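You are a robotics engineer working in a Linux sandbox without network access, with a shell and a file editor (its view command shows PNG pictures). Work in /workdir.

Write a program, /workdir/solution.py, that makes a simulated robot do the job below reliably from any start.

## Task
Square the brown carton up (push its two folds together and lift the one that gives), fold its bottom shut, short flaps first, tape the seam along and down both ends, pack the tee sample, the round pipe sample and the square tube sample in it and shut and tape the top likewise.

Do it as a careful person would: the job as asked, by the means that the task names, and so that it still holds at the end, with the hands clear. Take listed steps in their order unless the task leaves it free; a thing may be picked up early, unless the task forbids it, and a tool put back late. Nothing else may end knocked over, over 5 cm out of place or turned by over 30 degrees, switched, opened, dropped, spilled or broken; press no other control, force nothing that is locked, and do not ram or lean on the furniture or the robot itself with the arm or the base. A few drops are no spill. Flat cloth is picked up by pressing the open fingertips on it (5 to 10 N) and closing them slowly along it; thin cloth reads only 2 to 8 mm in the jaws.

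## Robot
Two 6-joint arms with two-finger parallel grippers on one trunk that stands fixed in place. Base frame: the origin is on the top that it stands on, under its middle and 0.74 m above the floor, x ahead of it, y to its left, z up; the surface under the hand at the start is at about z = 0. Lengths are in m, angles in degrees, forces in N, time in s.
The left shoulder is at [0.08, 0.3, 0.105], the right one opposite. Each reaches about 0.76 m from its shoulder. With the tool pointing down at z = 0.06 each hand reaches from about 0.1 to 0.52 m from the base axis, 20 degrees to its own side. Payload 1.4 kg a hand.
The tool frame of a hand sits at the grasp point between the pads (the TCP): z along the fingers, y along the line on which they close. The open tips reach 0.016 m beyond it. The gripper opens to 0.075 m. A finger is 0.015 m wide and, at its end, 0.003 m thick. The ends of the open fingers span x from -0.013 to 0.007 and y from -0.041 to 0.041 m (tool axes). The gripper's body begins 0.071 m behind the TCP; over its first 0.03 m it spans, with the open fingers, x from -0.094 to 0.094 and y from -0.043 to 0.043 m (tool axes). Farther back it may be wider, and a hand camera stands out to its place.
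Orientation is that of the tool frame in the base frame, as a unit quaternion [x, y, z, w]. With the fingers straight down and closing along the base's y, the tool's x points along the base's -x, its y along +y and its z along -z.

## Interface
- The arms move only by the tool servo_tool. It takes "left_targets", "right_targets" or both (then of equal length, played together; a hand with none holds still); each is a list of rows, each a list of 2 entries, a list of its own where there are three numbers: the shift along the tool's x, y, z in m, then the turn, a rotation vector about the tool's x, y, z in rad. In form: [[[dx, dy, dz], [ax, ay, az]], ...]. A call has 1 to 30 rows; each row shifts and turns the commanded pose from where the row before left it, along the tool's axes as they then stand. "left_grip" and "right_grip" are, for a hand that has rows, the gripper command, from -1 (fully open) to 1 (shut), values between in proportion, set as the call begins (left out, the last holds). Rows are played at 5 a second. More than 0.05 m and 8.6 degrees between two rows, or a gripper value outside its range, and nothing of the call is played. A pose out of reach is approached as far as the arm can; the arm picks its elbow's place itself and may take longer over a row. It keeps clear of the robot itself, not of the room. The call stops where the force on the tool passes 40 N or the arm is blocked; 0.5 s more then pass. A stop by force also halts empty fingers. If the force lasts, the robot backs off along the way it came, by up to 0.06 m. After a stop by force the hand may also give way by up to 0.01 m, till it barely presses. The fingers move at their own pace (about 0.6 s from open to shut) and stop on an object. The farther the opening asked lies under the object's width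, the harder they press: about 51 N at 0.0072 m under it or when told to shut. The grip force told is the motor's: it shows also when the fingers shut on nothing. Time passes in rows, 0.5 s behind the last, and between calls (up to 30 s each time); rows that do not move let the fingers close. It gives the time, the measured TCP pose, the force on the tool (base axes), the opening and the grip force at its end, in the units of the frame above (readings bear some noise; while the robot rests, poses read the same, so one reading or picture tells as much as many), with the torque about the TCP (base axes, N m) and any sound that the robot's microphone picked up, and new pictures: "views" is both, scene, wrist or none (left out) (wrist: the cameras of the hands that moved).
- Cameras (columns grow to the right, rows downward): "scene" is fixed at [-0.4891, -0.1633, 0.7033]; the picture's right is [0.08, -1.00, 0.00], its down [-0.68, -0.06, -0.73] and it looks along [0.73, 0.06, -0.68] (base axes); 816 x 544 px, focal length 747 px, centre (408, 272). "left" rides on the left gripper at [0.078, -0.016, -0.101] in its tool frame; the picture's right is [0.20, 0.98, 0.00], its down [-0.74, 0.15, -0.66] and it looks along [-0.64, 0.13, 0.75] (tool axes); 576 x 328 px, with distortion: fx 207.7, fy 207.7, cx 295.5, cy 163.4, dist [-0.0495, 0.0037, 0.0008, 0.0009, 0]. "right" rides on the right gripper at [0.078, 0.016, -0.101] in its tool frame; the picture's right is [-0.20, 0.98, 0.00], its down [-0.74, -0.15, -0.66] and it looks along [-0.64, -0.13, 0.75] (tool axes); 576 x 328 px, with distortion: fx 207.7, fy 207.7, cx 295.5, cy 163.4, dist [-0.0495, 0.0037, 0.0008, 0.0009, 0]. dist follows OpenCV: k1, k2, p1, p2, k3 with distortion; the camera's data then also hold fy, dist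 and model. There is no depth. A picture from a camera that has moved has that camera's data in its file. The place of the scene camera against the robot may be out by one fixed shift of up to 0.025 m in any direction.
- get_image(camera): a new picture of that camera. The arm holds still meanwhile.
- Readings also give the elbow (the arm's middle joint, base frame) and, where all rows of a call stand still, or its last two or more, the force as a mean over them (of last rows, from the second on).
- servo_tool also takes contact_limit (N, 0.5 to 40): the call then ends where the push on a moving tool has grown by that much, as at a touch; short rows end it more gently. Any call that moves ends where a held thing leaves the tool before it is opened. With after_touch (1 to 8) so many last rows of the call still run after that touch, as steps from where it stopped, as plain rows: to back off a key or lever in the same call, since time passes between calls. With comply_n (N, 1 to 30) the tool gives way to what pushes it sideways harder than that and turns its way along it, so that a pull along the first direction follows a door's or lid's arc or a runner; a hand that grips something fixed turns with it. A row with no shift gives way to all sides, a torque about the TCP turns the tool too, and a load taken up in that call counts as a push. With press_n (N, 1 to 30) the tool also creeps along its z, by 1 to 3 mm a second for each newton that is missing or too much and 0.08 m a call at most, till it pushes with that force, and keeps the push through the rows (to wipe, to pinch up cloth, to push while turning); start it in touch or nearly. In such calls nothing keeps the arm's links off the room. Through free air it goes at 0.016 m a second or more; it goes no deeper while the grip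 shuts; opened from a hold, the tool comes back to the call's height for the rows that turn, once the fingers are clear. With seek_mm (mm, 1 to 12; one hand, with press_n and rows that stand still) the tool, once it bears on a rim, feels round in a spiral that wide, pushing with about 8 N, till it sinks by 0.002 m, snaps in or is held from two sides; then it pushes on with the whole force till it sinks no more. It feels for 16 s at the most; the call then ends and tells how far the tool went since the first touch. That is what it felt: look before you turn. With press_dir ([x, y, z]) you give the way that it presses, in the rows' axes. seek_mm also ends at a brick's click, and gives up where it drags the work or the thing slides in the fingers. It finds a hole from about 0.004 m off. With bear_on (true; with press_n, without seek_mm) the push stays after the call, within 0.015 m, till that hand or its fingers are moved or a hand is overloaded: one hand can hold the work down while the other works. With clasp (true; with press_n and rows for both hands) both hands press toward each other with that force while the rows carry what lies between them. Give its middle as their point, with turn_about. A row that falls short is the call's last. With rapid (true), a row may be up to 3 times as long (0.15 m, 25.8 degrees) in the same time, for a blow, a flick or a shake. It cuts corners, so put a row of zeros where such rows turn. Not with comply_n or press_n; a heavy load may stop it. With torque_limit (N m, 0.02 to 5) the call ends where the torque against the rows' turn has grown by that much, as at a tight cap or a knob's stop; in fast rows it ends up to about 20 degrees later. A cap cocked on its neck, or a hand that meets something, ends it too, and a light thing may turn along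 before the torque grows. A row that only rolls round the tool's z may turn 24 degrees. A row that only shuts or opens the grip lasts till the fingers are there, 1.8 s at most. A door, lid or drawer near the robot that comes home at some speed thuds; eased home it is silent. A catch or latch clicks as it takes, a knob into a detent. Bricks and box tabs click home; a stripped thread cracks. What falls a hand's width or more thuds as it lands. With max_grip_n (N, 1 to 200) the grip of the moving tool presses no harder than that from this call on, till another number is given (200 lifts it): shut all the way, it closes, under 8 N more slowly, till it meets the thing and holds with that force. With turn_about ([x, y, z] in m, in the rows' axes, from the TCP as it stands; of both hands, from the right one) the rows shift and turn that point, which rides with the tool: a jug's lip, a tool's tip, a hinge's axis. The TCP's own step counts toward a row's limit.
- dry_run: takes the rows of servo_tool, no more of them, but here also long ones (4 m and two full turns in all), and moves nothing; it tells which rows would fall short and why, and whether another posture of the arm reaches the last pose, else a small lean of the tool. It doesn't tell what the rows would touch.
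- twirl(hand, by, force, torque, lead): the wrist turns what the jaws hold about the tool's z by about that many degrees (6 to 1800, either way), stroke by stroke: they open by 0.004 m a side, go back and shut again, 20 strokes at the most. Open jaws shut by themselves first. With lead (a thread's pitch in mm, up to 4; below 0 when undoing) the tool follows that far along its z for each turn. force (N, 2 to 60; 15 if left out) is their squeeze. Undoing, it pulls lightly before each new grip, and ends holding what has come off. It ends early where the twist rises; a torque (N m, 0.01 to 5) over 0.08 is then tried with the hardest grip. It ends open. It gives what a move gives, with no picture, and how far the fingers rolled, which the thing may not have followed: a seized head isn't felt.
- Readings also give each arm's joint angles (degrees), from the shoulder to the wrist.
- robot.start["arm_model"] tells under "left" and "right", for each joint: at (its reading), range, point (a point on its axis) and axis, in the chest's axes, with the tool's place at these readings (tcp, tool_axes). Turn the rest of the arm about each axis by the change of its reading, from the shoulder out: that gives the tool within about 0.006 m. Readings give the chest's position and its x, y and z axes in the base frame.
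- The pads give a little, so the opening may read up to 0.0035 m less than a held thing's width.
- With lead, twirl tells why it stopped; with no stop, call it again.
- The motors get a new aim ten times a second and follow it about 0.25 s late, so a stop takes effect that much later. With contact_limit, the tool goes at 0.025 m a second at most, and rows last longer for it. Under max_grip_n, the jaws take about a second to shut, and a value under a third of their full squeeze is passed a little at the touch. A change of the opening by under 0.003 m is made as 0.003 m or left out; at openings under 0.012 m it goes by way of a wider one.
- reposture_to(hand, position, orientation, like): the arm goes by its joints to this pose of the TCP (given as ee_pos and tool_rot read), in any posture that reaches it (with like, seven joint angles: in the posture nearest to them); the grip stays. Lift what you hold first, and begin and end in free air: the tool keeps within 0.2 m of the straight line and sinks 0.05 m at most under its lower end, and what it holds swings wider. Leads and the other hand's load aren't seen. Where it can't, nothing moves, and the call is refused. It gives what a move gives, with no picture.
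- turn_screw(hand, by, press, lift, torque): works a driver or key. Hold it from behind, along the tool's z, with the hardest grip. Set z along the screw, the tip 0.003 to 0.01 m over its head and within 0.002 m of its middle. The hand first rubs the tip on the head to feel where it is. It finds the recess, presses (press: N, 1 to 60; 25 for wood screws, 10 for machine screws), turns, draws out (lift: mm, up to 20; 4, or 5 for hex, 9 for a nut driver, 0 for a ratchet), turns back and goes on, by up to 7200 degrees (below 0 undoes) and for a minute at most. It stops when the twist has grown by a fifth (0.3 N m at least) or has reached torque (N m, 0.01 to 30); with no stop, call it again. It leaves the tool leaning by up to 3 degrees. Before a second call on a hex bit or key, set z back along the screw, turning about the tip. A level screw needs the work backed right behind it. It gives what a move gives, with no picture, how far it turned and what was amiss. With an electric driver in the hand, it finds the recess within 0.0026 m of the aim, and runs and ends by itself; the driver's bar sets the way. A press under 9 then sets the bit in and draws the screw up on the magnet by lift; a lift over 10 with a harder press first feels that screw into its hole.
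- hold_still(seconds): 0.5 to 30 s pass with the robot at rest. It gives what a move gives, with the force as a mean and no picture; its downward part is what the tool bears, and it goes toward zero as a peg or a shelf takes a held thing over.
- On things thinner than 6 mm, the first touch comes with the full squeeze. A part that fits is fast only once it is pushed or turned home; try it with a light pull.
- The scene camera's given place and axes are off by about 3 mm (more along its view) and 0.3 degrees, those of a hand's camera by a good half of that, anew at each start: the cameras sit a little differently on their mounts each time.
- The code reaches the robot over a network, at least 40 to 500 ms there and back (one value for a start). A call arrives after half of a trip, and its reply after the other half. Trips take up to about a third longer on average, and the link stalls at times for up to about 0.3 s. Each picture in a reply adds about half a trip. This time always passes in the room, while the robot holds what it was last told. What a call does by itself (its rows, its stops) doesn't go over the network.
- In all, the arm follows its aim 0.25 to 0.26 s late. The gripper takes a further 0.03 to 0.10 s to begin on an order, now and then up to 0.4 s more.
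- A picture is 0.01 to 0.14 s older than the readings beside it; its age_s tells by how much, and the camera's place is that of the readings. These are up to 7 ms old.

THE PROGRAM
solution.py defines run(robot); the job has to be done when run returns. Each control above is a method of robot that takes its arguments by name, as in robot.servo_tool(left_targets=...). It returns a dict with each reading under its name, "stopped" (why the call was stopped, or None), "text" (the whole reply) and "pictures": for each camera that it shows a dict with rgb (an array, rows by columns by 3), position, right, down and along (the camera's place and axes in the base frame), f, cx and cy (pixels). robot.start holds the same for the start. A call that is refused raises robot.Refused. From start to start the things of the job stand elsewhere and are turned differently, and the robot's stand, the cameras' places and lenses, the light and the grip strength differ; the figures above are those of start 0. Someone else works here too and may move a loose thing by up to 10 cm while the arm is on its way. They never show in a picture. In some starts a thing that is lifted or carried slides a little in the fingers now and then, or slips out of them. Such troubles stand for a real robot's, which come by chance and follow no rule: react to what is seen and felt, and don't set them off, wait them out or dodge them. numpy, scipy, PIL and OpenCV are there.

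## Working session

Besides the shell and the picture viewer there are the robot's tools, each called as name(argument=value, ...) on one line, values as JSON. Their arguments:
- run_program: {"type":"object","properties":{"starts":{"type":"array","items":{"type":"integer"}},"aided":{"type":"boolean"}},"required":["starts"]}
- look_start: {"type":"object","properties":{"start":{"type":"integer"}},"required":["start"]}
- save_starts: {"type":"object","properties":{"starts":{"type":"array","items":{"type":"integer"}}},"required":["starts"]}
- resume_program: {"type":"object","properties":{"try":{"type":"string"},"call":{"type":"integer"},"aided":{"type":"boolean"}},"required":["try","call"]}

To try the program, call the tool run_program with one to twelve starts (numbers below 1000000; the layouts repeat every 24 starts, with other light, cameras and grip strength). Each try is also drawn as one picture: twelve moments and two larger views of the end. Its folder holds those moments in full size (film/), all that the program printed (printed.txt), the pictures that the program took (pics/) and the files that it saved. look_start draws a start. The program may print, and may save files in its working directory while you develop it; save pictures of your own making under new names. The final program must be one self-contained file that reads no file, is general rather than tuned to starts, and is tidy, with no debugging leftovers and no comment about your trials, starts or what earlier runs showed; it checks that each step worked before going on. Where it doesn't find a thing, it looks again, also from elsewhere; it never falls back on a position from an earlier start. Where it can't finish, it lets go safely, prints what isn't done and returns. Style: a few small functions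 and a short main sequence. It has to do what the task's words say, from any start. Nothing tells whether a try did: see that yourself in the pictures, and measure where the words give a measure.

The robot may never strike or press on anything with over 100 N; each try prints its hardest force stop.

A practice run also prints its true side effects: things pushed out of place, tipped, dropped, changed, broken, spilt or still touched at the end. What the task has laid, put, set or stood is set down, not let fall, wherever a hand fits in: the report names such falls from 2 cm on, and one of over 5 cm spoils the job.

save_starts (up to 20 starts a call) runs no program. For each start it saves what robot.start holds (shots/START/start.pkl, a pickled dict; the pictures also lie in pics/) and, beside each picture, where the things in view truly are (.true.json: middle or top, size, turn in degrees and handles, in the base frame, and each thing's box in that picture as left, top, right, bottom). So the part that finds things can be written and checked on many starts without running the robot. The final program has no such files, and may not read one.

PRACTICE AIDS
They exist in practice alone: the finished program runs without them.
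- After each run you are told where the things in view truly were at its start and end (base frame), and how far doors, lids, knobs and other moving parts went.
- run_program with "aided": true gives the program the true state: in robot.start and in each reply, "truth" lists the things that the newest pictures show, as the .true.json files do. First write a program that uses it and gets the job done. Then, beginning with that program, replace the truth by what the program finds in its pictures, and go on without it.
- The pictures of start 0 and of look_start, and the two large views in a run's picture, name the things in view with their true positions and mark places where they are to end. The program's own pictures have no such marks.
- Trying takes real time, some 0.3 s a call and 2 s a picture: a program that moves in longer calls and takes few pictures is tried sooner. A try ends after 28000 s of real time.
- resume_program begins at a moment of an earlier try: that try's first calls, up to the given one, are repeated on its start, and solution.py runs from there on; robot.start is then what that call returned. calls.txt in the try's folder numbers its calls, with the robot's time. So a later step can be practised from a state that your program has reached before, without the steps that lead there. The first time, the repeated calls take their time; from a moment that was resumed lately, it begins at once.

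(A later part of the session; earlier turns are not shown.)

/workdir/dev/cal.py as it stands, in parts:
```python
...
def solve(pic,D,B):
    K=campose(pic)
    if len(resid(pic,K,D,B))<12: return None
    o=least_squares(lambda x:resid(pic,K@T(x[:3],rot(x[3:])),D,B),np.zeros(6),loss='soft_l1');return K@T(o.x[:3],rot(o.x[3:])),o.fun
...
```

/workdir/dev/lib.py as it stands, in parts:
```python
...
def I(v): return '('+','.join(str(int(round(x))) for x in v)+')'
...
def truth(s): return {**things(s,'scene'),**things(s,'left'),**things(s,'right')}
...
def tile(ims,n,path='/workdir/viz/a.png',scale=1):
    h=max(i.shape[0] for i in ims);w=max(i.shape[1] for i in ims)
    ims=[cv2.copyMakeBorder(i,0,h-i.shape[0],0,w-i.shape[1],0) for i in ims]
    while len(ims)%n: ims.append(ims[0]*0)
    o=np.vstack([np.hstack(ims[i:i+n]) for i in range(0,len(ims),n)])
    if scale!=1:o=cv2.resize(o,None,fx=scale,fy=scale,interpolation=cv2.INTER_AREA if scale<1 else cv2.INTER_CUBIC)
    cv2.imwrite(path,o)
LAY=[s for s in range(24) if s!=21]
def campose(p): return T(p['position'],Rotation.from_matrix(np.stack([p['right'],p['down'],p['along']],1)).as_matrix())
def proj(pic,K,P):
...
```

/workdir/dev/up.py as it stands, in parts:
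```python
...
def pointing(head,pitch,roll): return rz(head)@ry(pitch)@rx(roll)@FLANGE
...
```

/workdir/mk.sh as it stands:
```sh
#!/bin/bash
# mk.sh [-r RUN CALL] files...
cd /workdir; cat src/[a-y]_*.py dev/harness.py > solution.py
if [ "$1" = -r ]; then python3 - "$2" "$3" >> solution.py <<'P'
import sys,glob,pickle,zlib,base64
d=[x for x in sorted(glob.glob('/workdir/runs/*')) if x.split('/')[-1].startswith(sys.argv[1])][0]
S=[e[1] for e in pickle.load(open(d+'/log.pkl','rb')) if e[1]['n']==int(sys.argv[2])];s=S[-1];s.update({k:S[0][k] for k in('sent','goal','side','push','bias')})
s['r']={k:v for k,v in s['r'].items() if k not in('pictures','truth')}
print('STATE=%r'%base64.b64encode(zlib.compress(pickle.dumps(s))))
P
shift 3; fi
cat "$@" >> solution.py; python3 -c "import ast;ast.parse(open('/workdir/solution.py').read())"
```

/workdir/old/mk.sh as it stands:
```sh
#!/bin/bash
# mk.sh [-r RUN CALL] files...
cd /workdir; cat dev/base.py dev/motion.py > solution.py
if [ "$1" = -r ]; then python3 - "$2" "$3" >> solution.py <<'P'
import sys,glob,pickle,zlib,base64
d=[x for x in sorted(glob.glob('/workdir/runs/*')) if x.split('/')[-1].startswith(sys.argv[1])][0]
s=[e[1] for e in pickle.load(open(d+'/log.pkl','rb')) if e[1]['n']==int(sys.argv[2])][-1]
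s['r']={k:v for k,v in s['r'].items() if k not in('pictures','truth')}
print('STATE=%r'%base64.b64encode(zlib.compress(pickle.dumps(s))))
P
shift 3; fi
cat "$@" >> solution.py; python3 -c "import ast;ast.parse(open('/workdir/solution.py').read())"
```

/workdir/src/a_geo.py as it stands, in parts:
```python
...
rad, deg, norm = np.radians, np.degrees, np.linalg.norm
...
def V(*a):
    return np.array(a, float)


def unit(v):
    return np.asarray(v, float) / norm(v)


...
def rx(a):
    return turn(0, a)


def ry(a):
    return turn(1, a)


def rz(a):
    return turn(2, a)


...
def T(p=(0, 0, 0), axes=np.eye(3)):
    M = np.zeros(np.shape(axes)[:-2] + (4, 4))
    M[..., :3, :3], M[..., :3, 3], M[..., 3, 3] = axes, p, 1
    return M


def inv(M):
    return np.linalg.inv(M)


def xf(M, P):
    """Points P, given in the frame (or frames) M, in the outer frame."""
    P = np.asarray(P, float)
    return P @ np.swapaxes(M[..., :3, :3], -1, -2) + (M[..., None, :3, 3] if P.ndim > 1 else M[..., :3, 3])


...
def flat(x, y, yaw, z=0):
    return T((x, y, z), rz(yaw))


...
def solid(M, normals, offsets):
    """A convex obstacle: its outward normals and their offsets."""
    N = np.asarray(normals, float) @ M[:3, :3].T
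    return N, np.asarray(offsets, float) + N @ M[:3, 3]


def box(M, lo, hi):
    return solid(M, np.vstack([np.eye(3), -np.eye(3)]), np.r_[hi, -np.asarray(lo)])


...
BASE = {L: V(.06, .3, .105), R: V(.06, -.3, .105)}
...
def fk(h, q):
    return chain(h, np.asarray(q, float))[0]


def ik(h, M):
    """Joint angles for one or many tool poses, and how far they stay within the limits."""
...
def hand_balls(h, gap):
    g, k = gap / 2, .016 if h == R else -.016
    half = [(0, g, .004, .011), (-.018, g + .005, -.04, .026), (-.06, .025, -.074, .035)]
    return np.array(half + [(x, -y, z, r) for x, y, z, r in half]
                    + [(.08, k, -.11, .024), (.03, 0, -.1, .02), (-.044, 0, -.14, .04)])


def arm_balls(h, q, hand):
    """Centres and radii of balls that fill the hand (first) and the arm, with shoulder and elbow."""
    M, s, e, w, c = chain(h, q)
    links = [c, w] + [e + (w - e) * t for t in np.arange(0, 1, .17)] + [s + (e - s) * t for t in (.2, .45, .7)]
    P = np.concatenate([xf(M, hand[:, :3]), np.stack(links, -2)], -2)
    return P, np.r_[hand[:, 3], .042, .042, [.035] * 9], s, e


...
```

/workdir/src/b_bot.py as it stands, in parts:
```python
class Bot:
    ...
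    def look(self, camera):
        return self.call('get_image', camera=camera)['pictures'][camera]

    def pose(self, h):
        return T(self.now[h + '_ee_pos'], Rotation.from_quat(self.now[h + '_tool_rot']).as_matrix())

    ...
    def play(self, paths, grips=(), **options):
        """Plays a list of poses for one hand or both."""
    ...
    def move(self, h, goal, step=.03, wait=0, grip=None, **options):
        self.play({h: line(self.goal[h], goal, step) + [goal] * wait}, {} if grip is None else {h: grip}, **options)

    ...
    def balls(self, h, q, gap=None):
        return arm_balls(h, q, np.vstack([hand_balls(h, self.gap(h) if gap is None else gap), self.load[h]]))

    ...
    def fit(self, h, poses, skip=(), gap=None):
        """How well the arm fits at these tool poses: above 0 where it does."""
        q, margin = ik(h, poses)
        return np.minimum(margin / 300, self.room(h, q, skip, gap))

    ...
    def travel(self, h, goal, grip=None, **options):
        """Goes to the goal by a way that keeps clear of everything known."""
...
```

View /workdir/viz/a.png

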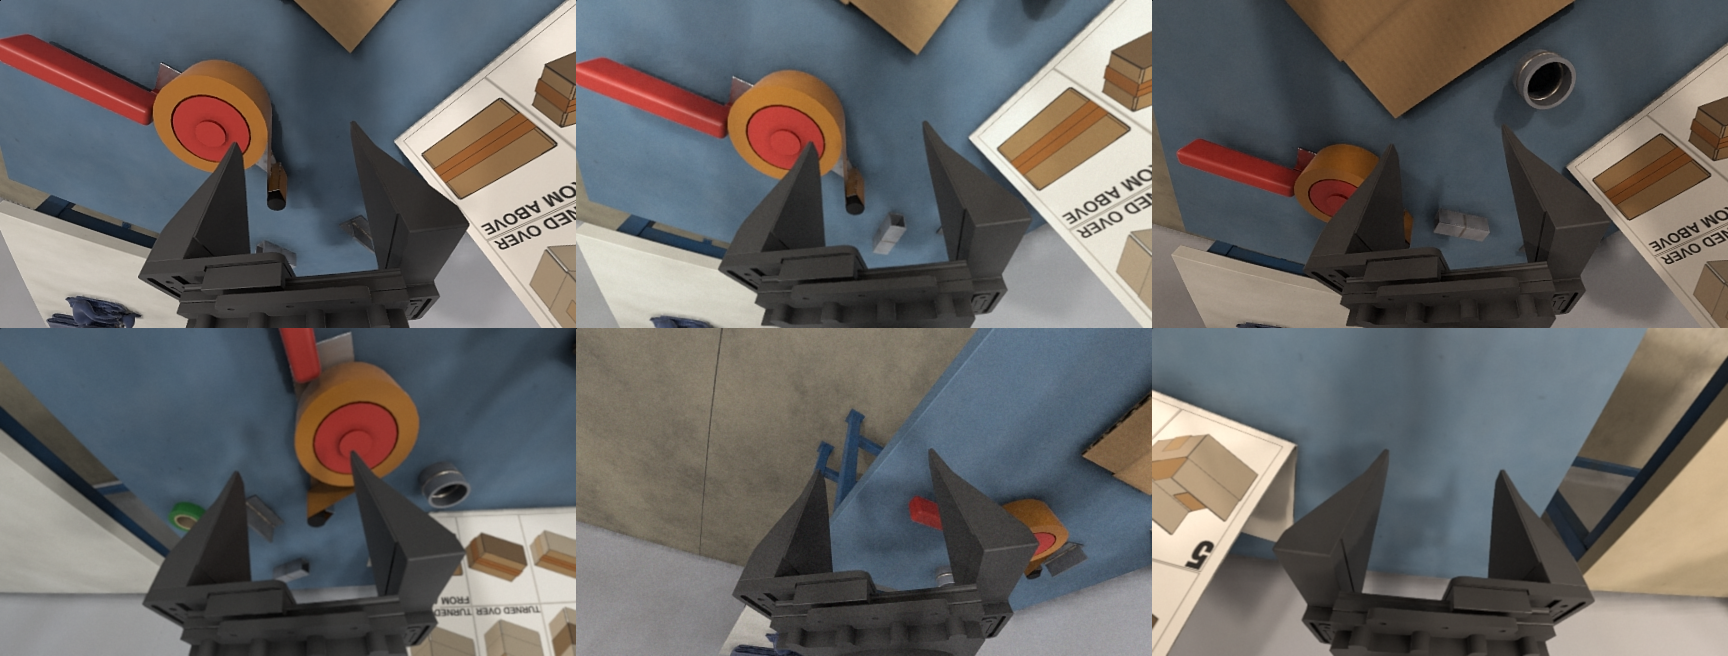

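```bash
cd /workdir; cat > src/c_see.py <<'E'

# ---------------------------------------------------------------- seeing

BENCH, CARD, ORANGE, RED, PLAIN, DARK = range(6)


class View:
    """A picture, sorted into colours, with what of the robot stands in it."""

    def __init__(self, name, picture, joints, gaps, balls):
        self.name, self.lens, self.joints, self.balls = name, picture, joints, balls
        axes = np.stack([picture[k] for k in ('right', 'down', 'along')], 1)
        self.read = self.pose = T(picture['position'], Rotation.from_matrix(axes).as_matrix())
        self.rgb = np.float32(picture['rgb'])
        r, g, b = np.log(cv2.GaussianBlur(self.rgb, (0, 0), .8) + 6).transpose(2, 0, 1)
        self.colour = np.select([r - b < -.2, r - g > .85, r - b > 1.3, r - b > .42, g > 3.9],
                                [BENCH, RED, ORANGE, CARD, PLAIN], DARK).astype(np.uint8)
        self.own = np.zeros(r.shape, np.uint8)
        if name in gaps:
            tool = inv(self.read) @ fk(name, joints[name])
            for part in hand_hulls(gaps[name]):
                cv2.fillConvexPoly(self.own, cv2.convexHull(np.int32(self.pixels(xf(tool, part), np.eye(4)))), 1)
            self.own = cv2.dilate(self.own, np.ones((11, 11)))

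    def pixels(self, P, pose=None):
        P, lens = xf(inv(self.pose if pose is None else pose), P), self.lens
        x, y = np.moveaxis(np.clip(P[..., :2] / np.maximum(P[..., 2:], 1e-4), -2.2, 2.2), -1, 0)
        k1, k2, p1, p2, k3 = lens.get('dist', np.zeros(5))
        s = x * x + y * y
        k = 1 + s * (k1 + s * (k2 + s * k3))
        x, y = x * k + 2 * p1 * x * y + p2 * (s + 2 * x * x), y * k + p1 * (s + 2 * y * y) + 2 * p2 * x * y
        return np.stack([lens['f'] * x + lens['cx'] - .5, lens.get('fy', lens['f']) * y + lens['cy'] - .5], -1)

    def at(self, image, uv, beyond=0):
        u, v = np.moveaxis(np.int32(np.round(uv)), -1, 0)
        within = (u >= 0) & (u < image.shape[1]) & (v >= 0) & (v < image.shape[0])
        return np.where(within, image[v * within, u * within], beyond)

    def hidden(self, P):
        """Which points lie outside the picture or behind the robot."""
        eye = self.pose[:3, 3]
        rays, centres = P - eye, self.balls[:, :3] - eye
        t = np.clip(rays @ centres.T / (rays * rays).sum(-1)[:, None], 0, 1)
        behind = (norm(t[..., None] * rays[:, None] - centres, axis=-1) < self.balls[:, 3]).any(1)
        return behind | (self.at(self.own, self.pixels(P), 1) > 0)


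def hand_hulls(gap):
    g = gap / 2
    finger = V((.007, g, .016), (-.003, g + .003, .016), (.007, g + .008, -.008), (.007, g, -.07),
               (.007, g + .028, -.05), (-.06, g + .028, -.055), (-.06, g, -.055), (-.06, g + .028, -.08))
    body = V(*[(x, y, z) for x in (-.09, 0) for y in (-.046, .046) for z in (-.065, -.13)])
    return finger, finger * (1, -1, 1), body


class Shape:
    """A prism of one colour, with points along its edges."""

    def __init__(self, outline, z0, z1, colour, step):
        A, self.colour = np.array(outline, float), colour
        B = np.roll(A, -1, 0)
        out = (B - A)[:, ::-1] * (1, -1) / norm(B - A, axis=1)[:, None]
        self.normals = np.vstack([np.c_[out, np.zeros(len(A))], Z, -Z])
        self.offsets = np.r_[(out * A).sum(1), z1, -z0]
        edges = [(V(*a, z), V(*b, z)) for a, b in zip(A, B) for z in (z0, z1)] + [(V(*a, z0), V(*a, z1)) for a in A]
        marks = [(a + (b - a) * (i + .5) / n, unit(b - a))
                 for a, b in edges for n in [round(norm(b - a) / step + .1)] for i in range(n)]
        self.points, self.ways = np.swapaxes(marks, 0, 1)

    def depth(self, M, eye, rays):
        """After what part of their length the rays enter the shape at the pose M."""
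        room = self.offsets - self.normals @ xf(inv(M), eye)
        slope = rays @ M[:3, :3] @ self.normals.T + 1e-12
        enter = np.where(slope < 0, room / slope, 0).max(-1)
        return np.where(enter < np.where(slope > 0, room / slope, np.inf).min(-1), enter, np.inf)


def block(lo, hi, colour, step=.012):
    return Shape([lo[:2], (hi[0], lo[1]), hi[:2], (lo[0], hi[1])], lo[2], hi[2], colour, step)


def drum(x, y, radius, z0, z1, colour, sides=24):
    A = rad(np.arange(sides) * 360 / sides)
    return Shape(np.c_[x + radius * np.cos(A), y + radius * np.sin(A)], z0, z1, colour, 7 * radius / sides)


def marks(shapes, poses):
    return np.concatenate([xf(M, s.points) for s, M in zip(shapes, np.moveaxis(poses, -3, 0))], -2)


def cast(shapes, poses, eye, P):
    """Colour of the first shape on the way from the eye through each point (-1: none), and how far off it is."""
    depth = np.array([s.depth(M, eye, P - eye) for s, M in zip(shapes, poses)])
    first = depth.min(0)
    return np.where(first < np.inf, V(*[s.colour for s in shapes])[depth.argmin(0)], -1), first


def outline(view, shapes, poses):
    """The marks that lie on a visible border of colours: numbers, inner colours and outward ways in the picture."""
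    P, eye = marks(shapes, poses), view.pose[:3, 3]
    ways = np.concatenate([s.ways @ M[:3, :3].T for s, M in zip(shapes, poses)])
    mine = np.concatenate([[s.colour] * len(s.points) for s in shapes])
    side = np.cross(P - eye, ways)
    side *= (norm(P - eye, axis=1) / view.lens['f'] / (norm(side, axis=1) + 1e-9))[:, None]
    colour, depth = cast(shapes, poses, eye, P + V(-3, -.2, .2, 3)[:, None, None] * side)
    same, here = colour == mine, abs(depth - 1) < .008 / norm(P - eye, axis=1)
    sign = (same[0] & same[1] & here[1] & ~same[2] & ~same[3]) * 1 - (same[3] & same[2] & here[2] & ~same[1] & ~same[0])
    keep = np.flatnonzero(sign)
    keep = keep[~view.hidden(P[keep])]
    uv = view.pixels(P[keep])
    along = view.pixels(P[keep] + ways[keep] * 1e-3) - uv
    out = along[:, ::-1] * (1, -1) / (norm(along, axis=1)[:, None] + 1e-9)
    out *= np.sign(((view.pixels(P[keep] + side[keep] * sign[keep, None]) - uv) * out).sum(1))[:, None]
    return keep, mine[keep], uv, out


def borders(view, uv, out, mine, reach):
    """How far along the outward ways the colours end, and where they clearly do."""
    t = np.arange(-reach - 5, reach + 6)
    spots = uv[:, None] + t[:, None] * out[:, None]
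    inside = (view.at(view.colour, spots, 99) == mine[:, None]) * 1.
    inside[view.at(view.own, spots, 1) > 0] = .5
    step = sum(np.roll(inside, k, 1) - np.roll(inside, -k, 1) for k in (1, 2, 3, 4))[:, 5:-5]
    i = (step - abs(t[5:-5]) / reach).argmax(1)
    spots = np.float32(uv[:, None] + (t[5 + i, None] + np.arange(-3, 4))[..., None] * out[:, None])
    rgb = cv2.remap(view.rgb, spots, None, cv2.INTER_LINEAR)
    rgb = rgb - .7 * rgb.mean(-1, keepdims=True)
    drop = (rgb[:, 0] - rgb[:, -1])[:, None]
    share = np.clip(((rgb - rgb[:, -1:]) * drop).sum(-1) / ((drop * drop).sum(-1) + 1), 0, 1)
    return t[5 + i] + share.sum(1) - 3.5, step.max(1) >= 3


def refine(views, shapes, place, x, spread, slack=.02):
    """Fits the numbers x, known to within their spread (a covariance), to the outlines in the views.

    place(x) gives the poses of the shapes and of the cameras. Gives x, its spread and the share of outline met."""
    prior, start, x = inv(spread), x, x.copy()
    for stage in (1, .6, .35, .2, .1, .05):
        poses, cameras = place(x)
        found = []
        for view, view.pose in zip(views, cameras):
            keep, mine, uv, out = outline(view, shapes, poses)
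            if len(keep):
                reach = int(4 + stage * slack * view.lens['f'] / norm(poses[0][:3, 3] - view.pose[:3, 3]))
                off, clear = borders(view, uv, out, mine, reach)
                found.append((view, keep, out, (uv * out).sum(1) + off, clear, reach))
        if not found:
            return start, spread, 0

        def misses(x):
            poses, cameras = place(x)
            P = marks(shapes, poses)
            return np.concatenate([(view.pixels(P[keep], cameras[views.index(view)]) * out).sum(1) - seen
                                   for view, keep, out, seen, _, _ in found])

        clear = np.concatenate([f[4] for f in found])
        width = np.concatenate([np.full(len(f[1]), f[5] / 4) for f in found])
        miss, steps = misses(x), np.sqrt(np.diag(spread)) * 1e-3
        J = np.array([(misses(x + d) - miss) / d.max() for d in np.diag(steps)]).T
        change = np.zeros(len(x))
        for _ in range(6):
            weight = clear / (1 + ((miss + J @ change) / width) ** 2) ** 2 / 4
            known = J.T @ (J * weight[:, None]) + prior
            change = -np.linalg.solve(known, J.T @ (weight * miss) + prior @ (x - start))
        x += change
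    for view, view.pose in zip(views, place(x)[1]):
        pass
    return x, inv(known), (clear & (abs(miss + J @ change) < 2)).sum() / (len(miss) + 10)
E
cat > src/d_things.py <<'E'

# ---------------------------------------------------------------- the things

LONG, SHORT, FLAP, WALL = .11, .075, .075, .004     # half sides within the carton, a flap's length, the card
HINGE = V(.0465, .0505, .0465, .0505)               # from the middle of the walls to the hinge of each flap
CARTON = ([block((0, -w, -h), (WALL, w, h), CARD) for w, h in zip((SHORT, LONG) * 2, HINGE)]
          + [block((-WALL / 2, SLOT - w, 0), (WALL / 2, w - SLOT, FLAP), CARD) for w, SLOT in ((SHORT, .003), (LONG, .001)) * 4])


def panels(angle, upper, lower):
    """Poses of the walls (facing +x, +y, -x, -y) and their flaps about the middle of the walls; z is the tube's axis."""
    s = rz(-angle)[:, 0] * SHORT
    walls = T([(LONG, 0, 0), -s, (-LONG, 0, 0), s], rz(V(90 - angle, 90, 270 - angle, 270)))
    hinges = T(np.c_[[WALL / 2] * 4, [0] * 4, HINGE], np.tile(np.eye(3), (4, 1, 1)))
    flaps = [walls @ T(axes=rx(a)) @ hinges @ T(axes=ry(-V(*bent))) for a, bent in ((0, upper), (180, lower))]
    return np.concatenate([walls] + flaps)


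def lying(x, y, yaw, angle):
    """Middle of the carton that lies on its front wall."""
    return flat(x, y, yaw) @ T(ry(-angle)[:, 0] * SHORT + Z * WALL, rx(-90))
E
cat > dev/vis.py <<'E'
exec(open('/workdir/dev/lib.py').read())
def robot_balls(r,skip=None):
    B=[]
    for h in BASE:
        P,rr,s,e=arm_balls(h,V(*r[h+'_joint angles']),hand_balls(h,r[h+'_finger_gap']));b=np.c_[P,rr+.012]
        B+=[b[11:] if h==skip else b,[(*BASE[h][:2],z,.06) for z in(.01,.06,.11)]]
    B+=[[(0,0,.02,.06),(0,0,.08,.05),(-.2,0,.64,.09)],[(-.195*t,0,.1+.5*t,.032) for t in np.linspace(0,1,18)]]
    return np.vstack(B)
def mkview(name,pic,r): return View(name,pic,{h:V(*r[h+'_joint angles']) for h in BASE},{h:r[h+'_finger_gap'] for h in BASE},robot_balls(r,name))
PAL=np.uint8([(200,100,0),(60,120,170),(0,160,255),(0,0,255),(220,220,220),(40,40,40)])
def draw(v,shapes,poses,zoom=1,crop=False):
    im=np.uint8(255*(v.rgb[:,:,::-1]/255)**.8).copy();im[v.own>0]//=2;keep,mine,uv,out=outline(v,shapes,poses)
    im=cv2.resize(im,None,fx=zoom,fy=zoom,interpolation=cv2.INTER_CUBIC)
    if len(keep):
        off,ok=borders(v,uv,out,mine,4)
        for p,o,k in zip(uv,off,ok): cv2.circle(im,tuple(np.int32(((p+.5)*zoom-.5)*8)),10,(0,255,0) if k and abs(o)<2 else (0,0,255),-1,16,3)
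        if crop: c=np.int32((uv.min(0)+uv.max(0))/2*zoom);im=cv2.getRectSubPix(im,crop,(int(c[0]),int(c[1])))
    return im
def flat_truth(s):
    t=truth(s);g=lambda n:V(*t['brown carton '+n]['centre'][:2])
    a,c=g('back wall'),g('left wall');u=unit(a-c);m=(a+c)/2-u*(.15-.035)/2
    return V(*m,deg(np.arctan2(u[1],u[0])))
E
cat > /tmp/m.py <<'E'
exec(open('/workdir/dev/vis.py').read())
ims=[];ALL=sorted(int(x) for x in os.listdir('/workdir/shots'));E=[]
for s in ALL:
    r=start(s);v=mkview('scene',r['pictures']['scene'],r)
    try: x0=flat_truth(s)
    except KeyError: continue
    P=panels(2,[0]*4,[0]*4);t=time.time()
    x,C,q=refine([v],CARTON,lambda x:(lying(*x,2)@P,[v.read]),x0+V(.01,-.01,3),np.diag(V(.03,.03,10)**2),.03)
    E.append((x-x0)*(1000,1000,1));print(s,I(E[-1]),round(q,2),end=' | ')
    if s in(0,3,14,17,19,22): ims.append(draw(v,CARTON,lying(*x,2)@P,2,(600,450)))
print(time.time()-t,np.mean(E,0),np.std(E,0));tile(ims,3)
E
python3 /tmp/m.py
```

```text
Traceback (most recent call last):
  File "/tmp/m.py", line 4, in <module>
    r=start(s);v=mkview('scene',r['pictures']['scene'],r)
                 ~~~~~~^^^^^^^^^^^^^^^^^^^^^^^^^^^^^^^^^^
  File "<string>", line 9, in mkview
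  File "<string>", line 5, in robot_balls
  File "<string>", line 209, in arm_balls
  File "<string>", line 152, in chain
ValueError: too many values to unpack (expected 6)
```

View /workdir/viz/a.png

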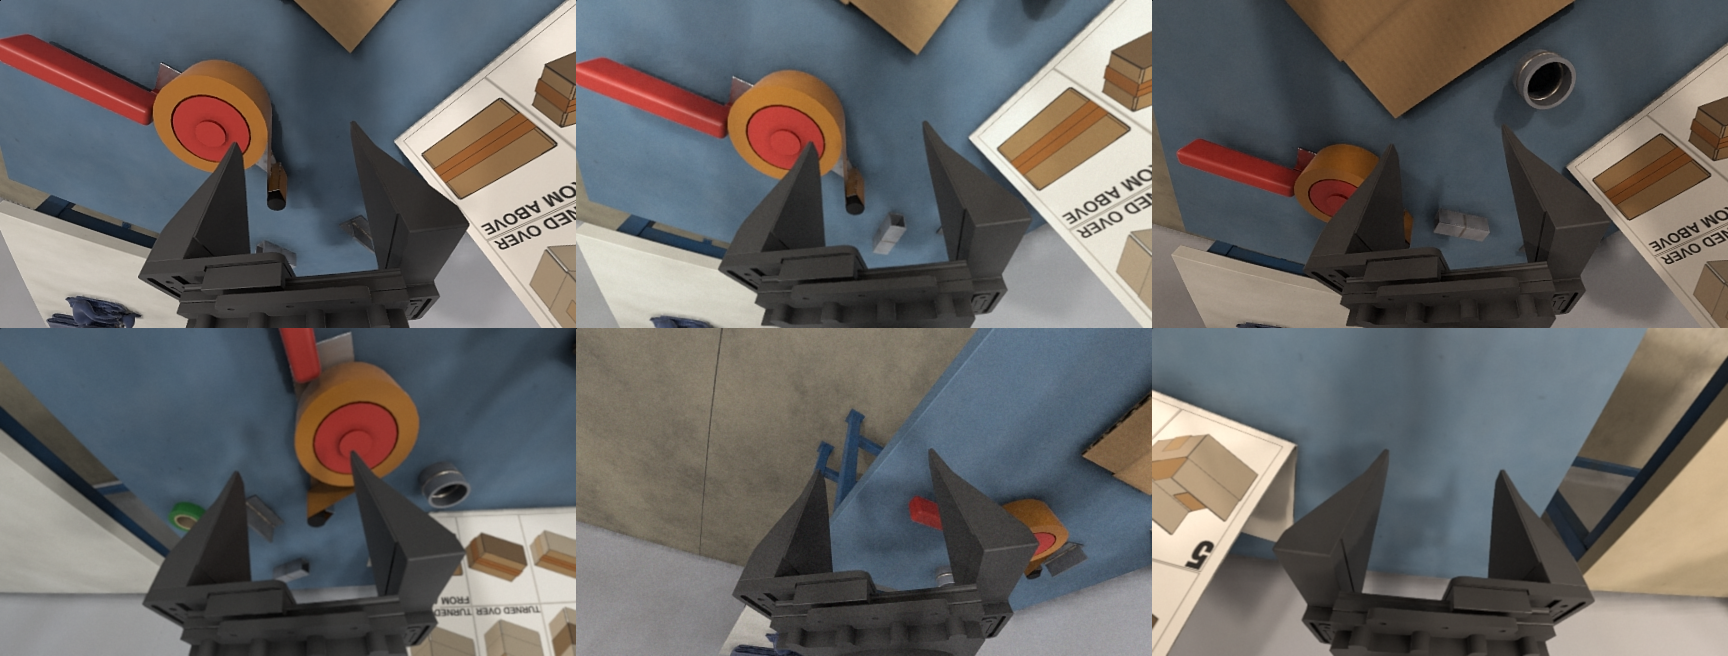

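```bash
cd /workdir; python3 - <<'E'
s=open('dev/vis.py').read()
s=s.replace("V(*r[h+'_joint angles'])","rq(r,h)").replace("def robot_balls","def rq(r,h): return ik(h,T(r[h+'_ee_pos'],Rotation.from_quat(r[h+'_tool_rot']).as_matrix()))[0]\ndef robot_balls")
open('dev/vis.py','w').write(s)
E
python3 /tmp/m.py
```

```text
0 (-16,-3,0) 0.79 | 2 (0,-12,0) 0.85 | 3 (-4,14,0) 0.72 | 4 (-3,15,0) 0.83 | 5 (-5,1,0) 0.8 | 6 (7,-4,0) 0.75 | 7 (-9,-5,0) 0.71 | 8 (-3,-8,-1) 0.5 | 9 (-20,14,0) 0.88 | 10 (2,18,0) 0.6 | 11 (13,-9,0) 0.89 | 12 (-3,-5,0) 0.78 | 13 (-9,-16,0) 0.85 | 14 (4,12,1) 0.83 | 15 (1,14,-1) 0.84 | 16 (-10,10,0) 0.88 | 17 (12,18,0) 0.83 | 18 (-1,6,0) 0.48 | 20 (20,0,0) 0.88 | 22 (-2,-18,1) 0.87 | 23 (13,15,0) 0.68 | 24 (-7,-11,1) 0.82 | 26 (-6,15,-1) 0.88 | 27 (17,3,0) 0.84 | 28 (-6,-23,-6) 0.03 | 29 (12,-1,0) 0.77 | 30 (10,-10,3) 0.0 | 31 (-2,-20,0) 0.89 | 32 (10,10,0) 0.73 | 33 (11,-9,0) 0.89 | 34 (16,7,0) 0.9 | 35 (4,-13,0) 0.76 | 36 (1,16,0) 0.9 | 37 (-9,15,0) 0.9 | 38 (-1,-5,1) 0.78 | 39 (18,-1,-1) 0.86 | 40 (1,2,0) 0.77 | 41 (17,-9,1) 0.35 | 46 (10,17,0) 0.91 | 0.05541801452636719 [ 2.1095  0.9671 -0.1658] [ 9.786  11.8655  1.1944]
```

View /workdir/viz/a.png

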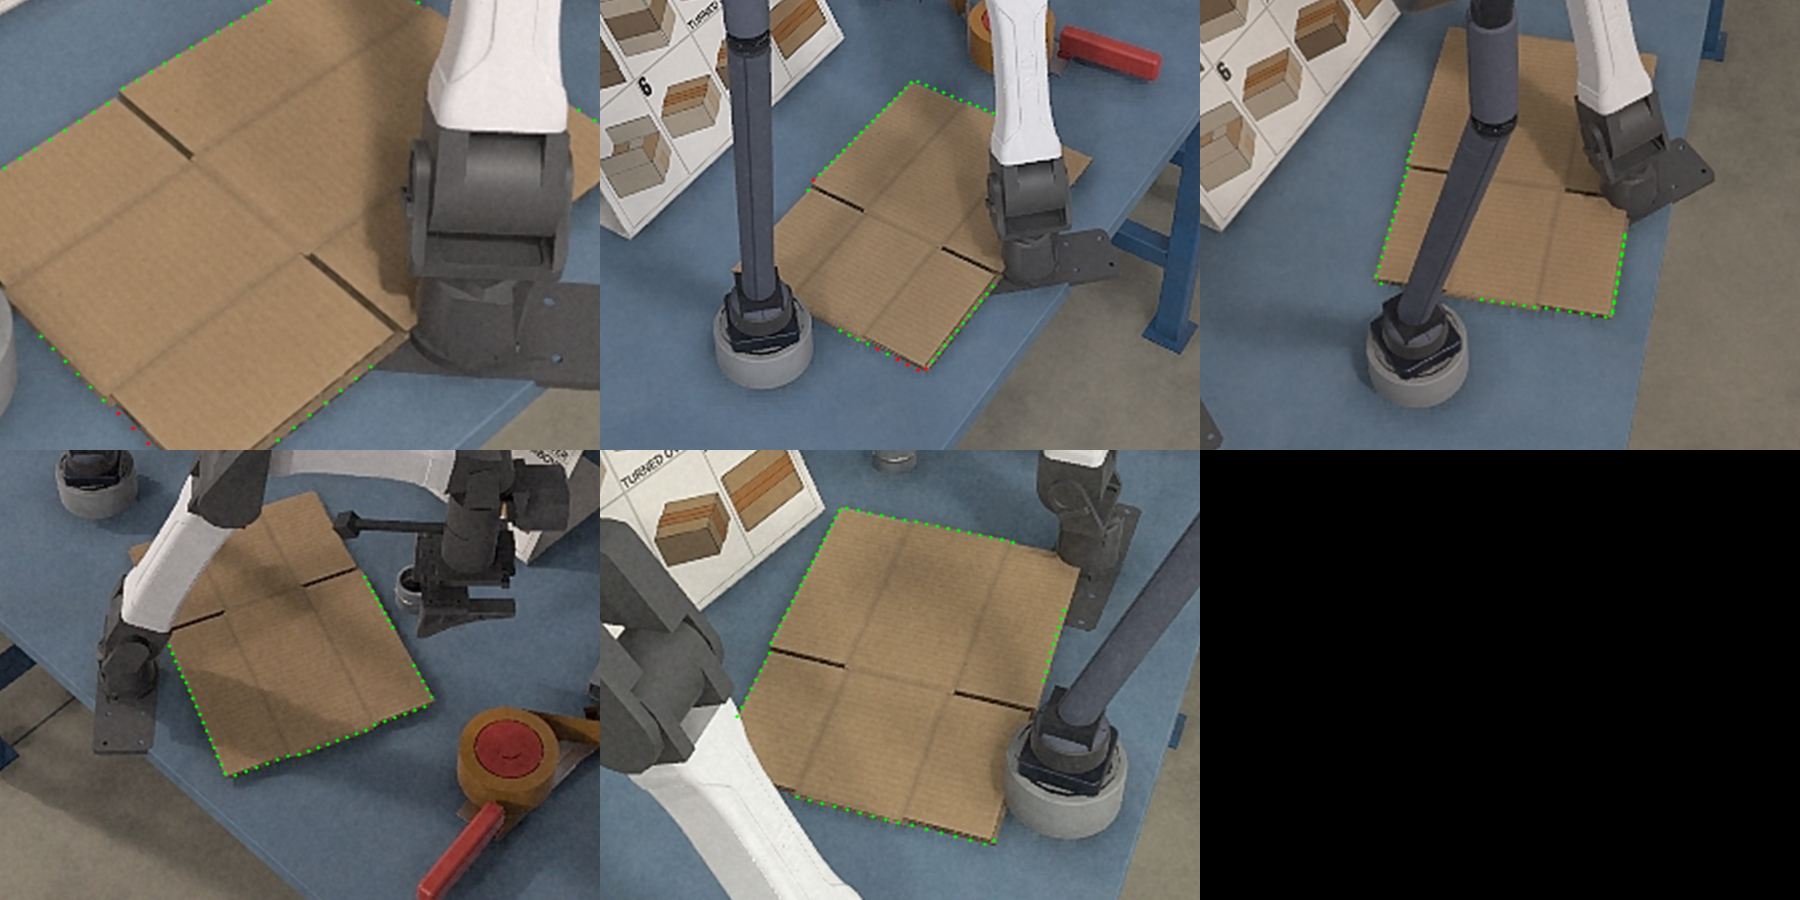

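```bash
cd /workdir; cat > dev/p32.py <<'E'
def job(b):
    t=b.truth;a,c=(V(*t['brown carton '+n]['centre']) for n in('back wall','left wall'));mid=(a+c)/2+unit(a-c)*.02
    rng=np.random.default_rng(1);park={L:fk(L,V(-10,-30,100,60,0,0)),R:fk(R,V(-60,-10,80,60,0,0))}
    b.solids['flat']=box(T(),(-.1,-.9,0),(.9,.2,.04));b.solids['wall']=solid(T(),[(-.707,-.707,0)],[-.5])
    for h in BASE: b.travel(h,park[h],grip=1)
    b.look('scene');out=[]
    for h in (L,R):
        G=rng.uniform((-180,-10,-180),(180,100,180),(20000,3)).T;A=pointing(*G);k=.016 if h==R else -.016
        ray=A@unit((-.42,-k*8,.9));M=T(mid-ray*rng.uniform(.26,.38,(20000,1))-A@V(.078,k,-.101),A);M=M[ray[:,2]<-.6]
        M=M[ik(h,M)[1]>8];M=M[b.fit(h,M,gap=0)>.025];q=ik(h,M)[0];S=[0]
        for i in range(13): S.append(np.min([norm((q-q[j])*V(1,1,1,1,1,.5),axis=1) for j in S],0).argmax())
        for n,i in enumerate(S):
            try: b.travel(h,M[i])
            except Trouble as e: print(e);continue
            b.move(h,M[i],wait=2);out.append((h,b.look(h),{k:v for k,v in b.now.items() if k not in('pictures','text','truth')}))
            if n%4==0:
                s=np.sign(b.side[h]+1e-6);b.play({h:[fk(h,q[i]+s*2.5),fk(h,q[i]+s*2.5),M[i],M[i],M[i]]});out.append((h,b.look(h),{k:v for k,v in b.now.items() if k not in('pictures','text','truth')}))
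        b.travel(h,park[h])
    b.look('scene');pickle.dump((out,b.truth),open('views.pkl','wb'));print(len(out))
E
./mk.sh dev/up.py dev/p32.py; for s in 0 4 34; do python3 dev/mock.py $s; done
cat > /tmp/m.py <<'E'
exec(open('/workdir/dev/vis.py').read())
ALL=sorted(int(x) for x in os.listdir('/workdir/shots'))
for s in ALL:
    r=start(s);o=[]
    for c in('scene','right'):
        x=np.log(cv2.GaussianBlur(np.float32(r['pictures'][c]['rgb']),(0,0),1.5)+6).reshape(-1,3);w=x[:,0]-x[:,2];g=x[:,0]-x[:,1]
        m=w<np.percentile(w,5)+.15;o+=[I((np.median(w[m])*100,np.median(g[m])*100))]
        m=x[:,1]>np.percentile(x[:,1],97);o+=[I((np.median(w[m])*100,np.median(g[m])*100))]
        if c=='scene':
            try:
                v=mkview(c,r['pictures'][c],r);P=xf(flat(*flat_truth(s)),np.random.uniform((-.08,-.1,.01),(.23,.1,.01),(200,3)));uv=v.pixels(P[~v.hidden(P)]);i=np.int32(uv[:,1])*816+np.int32(uv[:,0]);o+=['c'+I((np.median(w[i])*100,np.median(g[i])*100))]
            except KeyError: pass
    if s%3==1 or s in(30,41): print(s,*o)
E
python3 /tmp/m.py
```

```text
Traceback (most recent call last):
  File "<string>", line 668, in run
  File "<string>", line 711, in job
IndexError: index 0 is out of bounds for axis 0 with size 0
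END call 60
Traceback (most recent call last):
  File "<string>", line 668, in run
  File "<string>", line 711, in job
IndexError: index 0 is out of bounds for axis 0 with size 0
END call 60
no free way for the right hand
no free way for the right hand
no free way for the right hand
32
END call 105
1 (-38,-22) (2,1) (-33,-19) (1,1)
4 (-29,-17) (3,0) c(59,23) (-31,-19) (5,0)
7 (-37,-20) (6,2) c(52,21) (-34,-19) (7,2)
10 (-36,-21) (2,1) c(53,21) (-43,-25) (0,0)
13 (-39,-21) (0,1) c(51,21) (-33,-18) (-2,0)
16 (-41,-22) (2,0) c(47,20) (-42,-22) (-9,-3)
19 (-39,-22) (3,0) (-39,-22) (-7,-3)
22 (-33,-21) (3,0) c(56,21) (-29,-18) (10,3)
25 (-33,-19) (5,2) (-35,-21) (18,4)
28 (-49,-28) (-4,-4) c(41,15) (-48,-27) (-1,-1)
30 (-59,-34) (-18,-10) c(31,9) (-44,-23) (0,0)
31 (-23,-14) (14,7) c(67,28) (-31,-18) (9,3)
34 (-36,-19) (2,3) c(53,23) (-28,-15) (12,6)
37 (-35,-18) (7,4) c(52,23) (-38,-18) (-5,1)
40 (-29,-18) (9,3) c(60,22) (-23,-15) (12,5)
41 (-47,-27) (-7,-4) c(43,15) (-47,-24) (-5,-2)
43 (-28,-17) (13,5) (-27,-17) (5,2)
46 (-34,-18) (8,4) c(54,24) (-34,-17) (8,5)
```

```bash
cd /workdir; sed -i 's/M=T(mid-ray\*rng.uniform(.26,.38,(20000,1))/M=T(mid+(h==R)*V(.05,.02,0)-ray*rng.uniform(.24,.42,(20000,1))/; s/ray\[:,2\]<-.6/ray[:,2]<-.5/; s/M=M\[b.fit(h,M,gap=0)>.025\];q=ik(h,M)\[0\]/M=M[b.fit(h,M,gap=0)>.02];M=M[(ik(h,M)[0][:,2]>25)\&(((xf(M,-REACH)-BASE[h])[:,:2]**2).sum(1)>.1**2)];q=ik(h,M)[0];print(len(M))/; s/20000/60000/g' dev/p32.py; ./mk.sh dev/up.py dev/p32.py; for s in 0 12 34 13; do python3 dev/mock.py $s; done
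```

```text
1981
731
36
END call 112
2067
1611
36
END call 114
3016
2963
36
END call 120
1771
1899
36
END call 114
```

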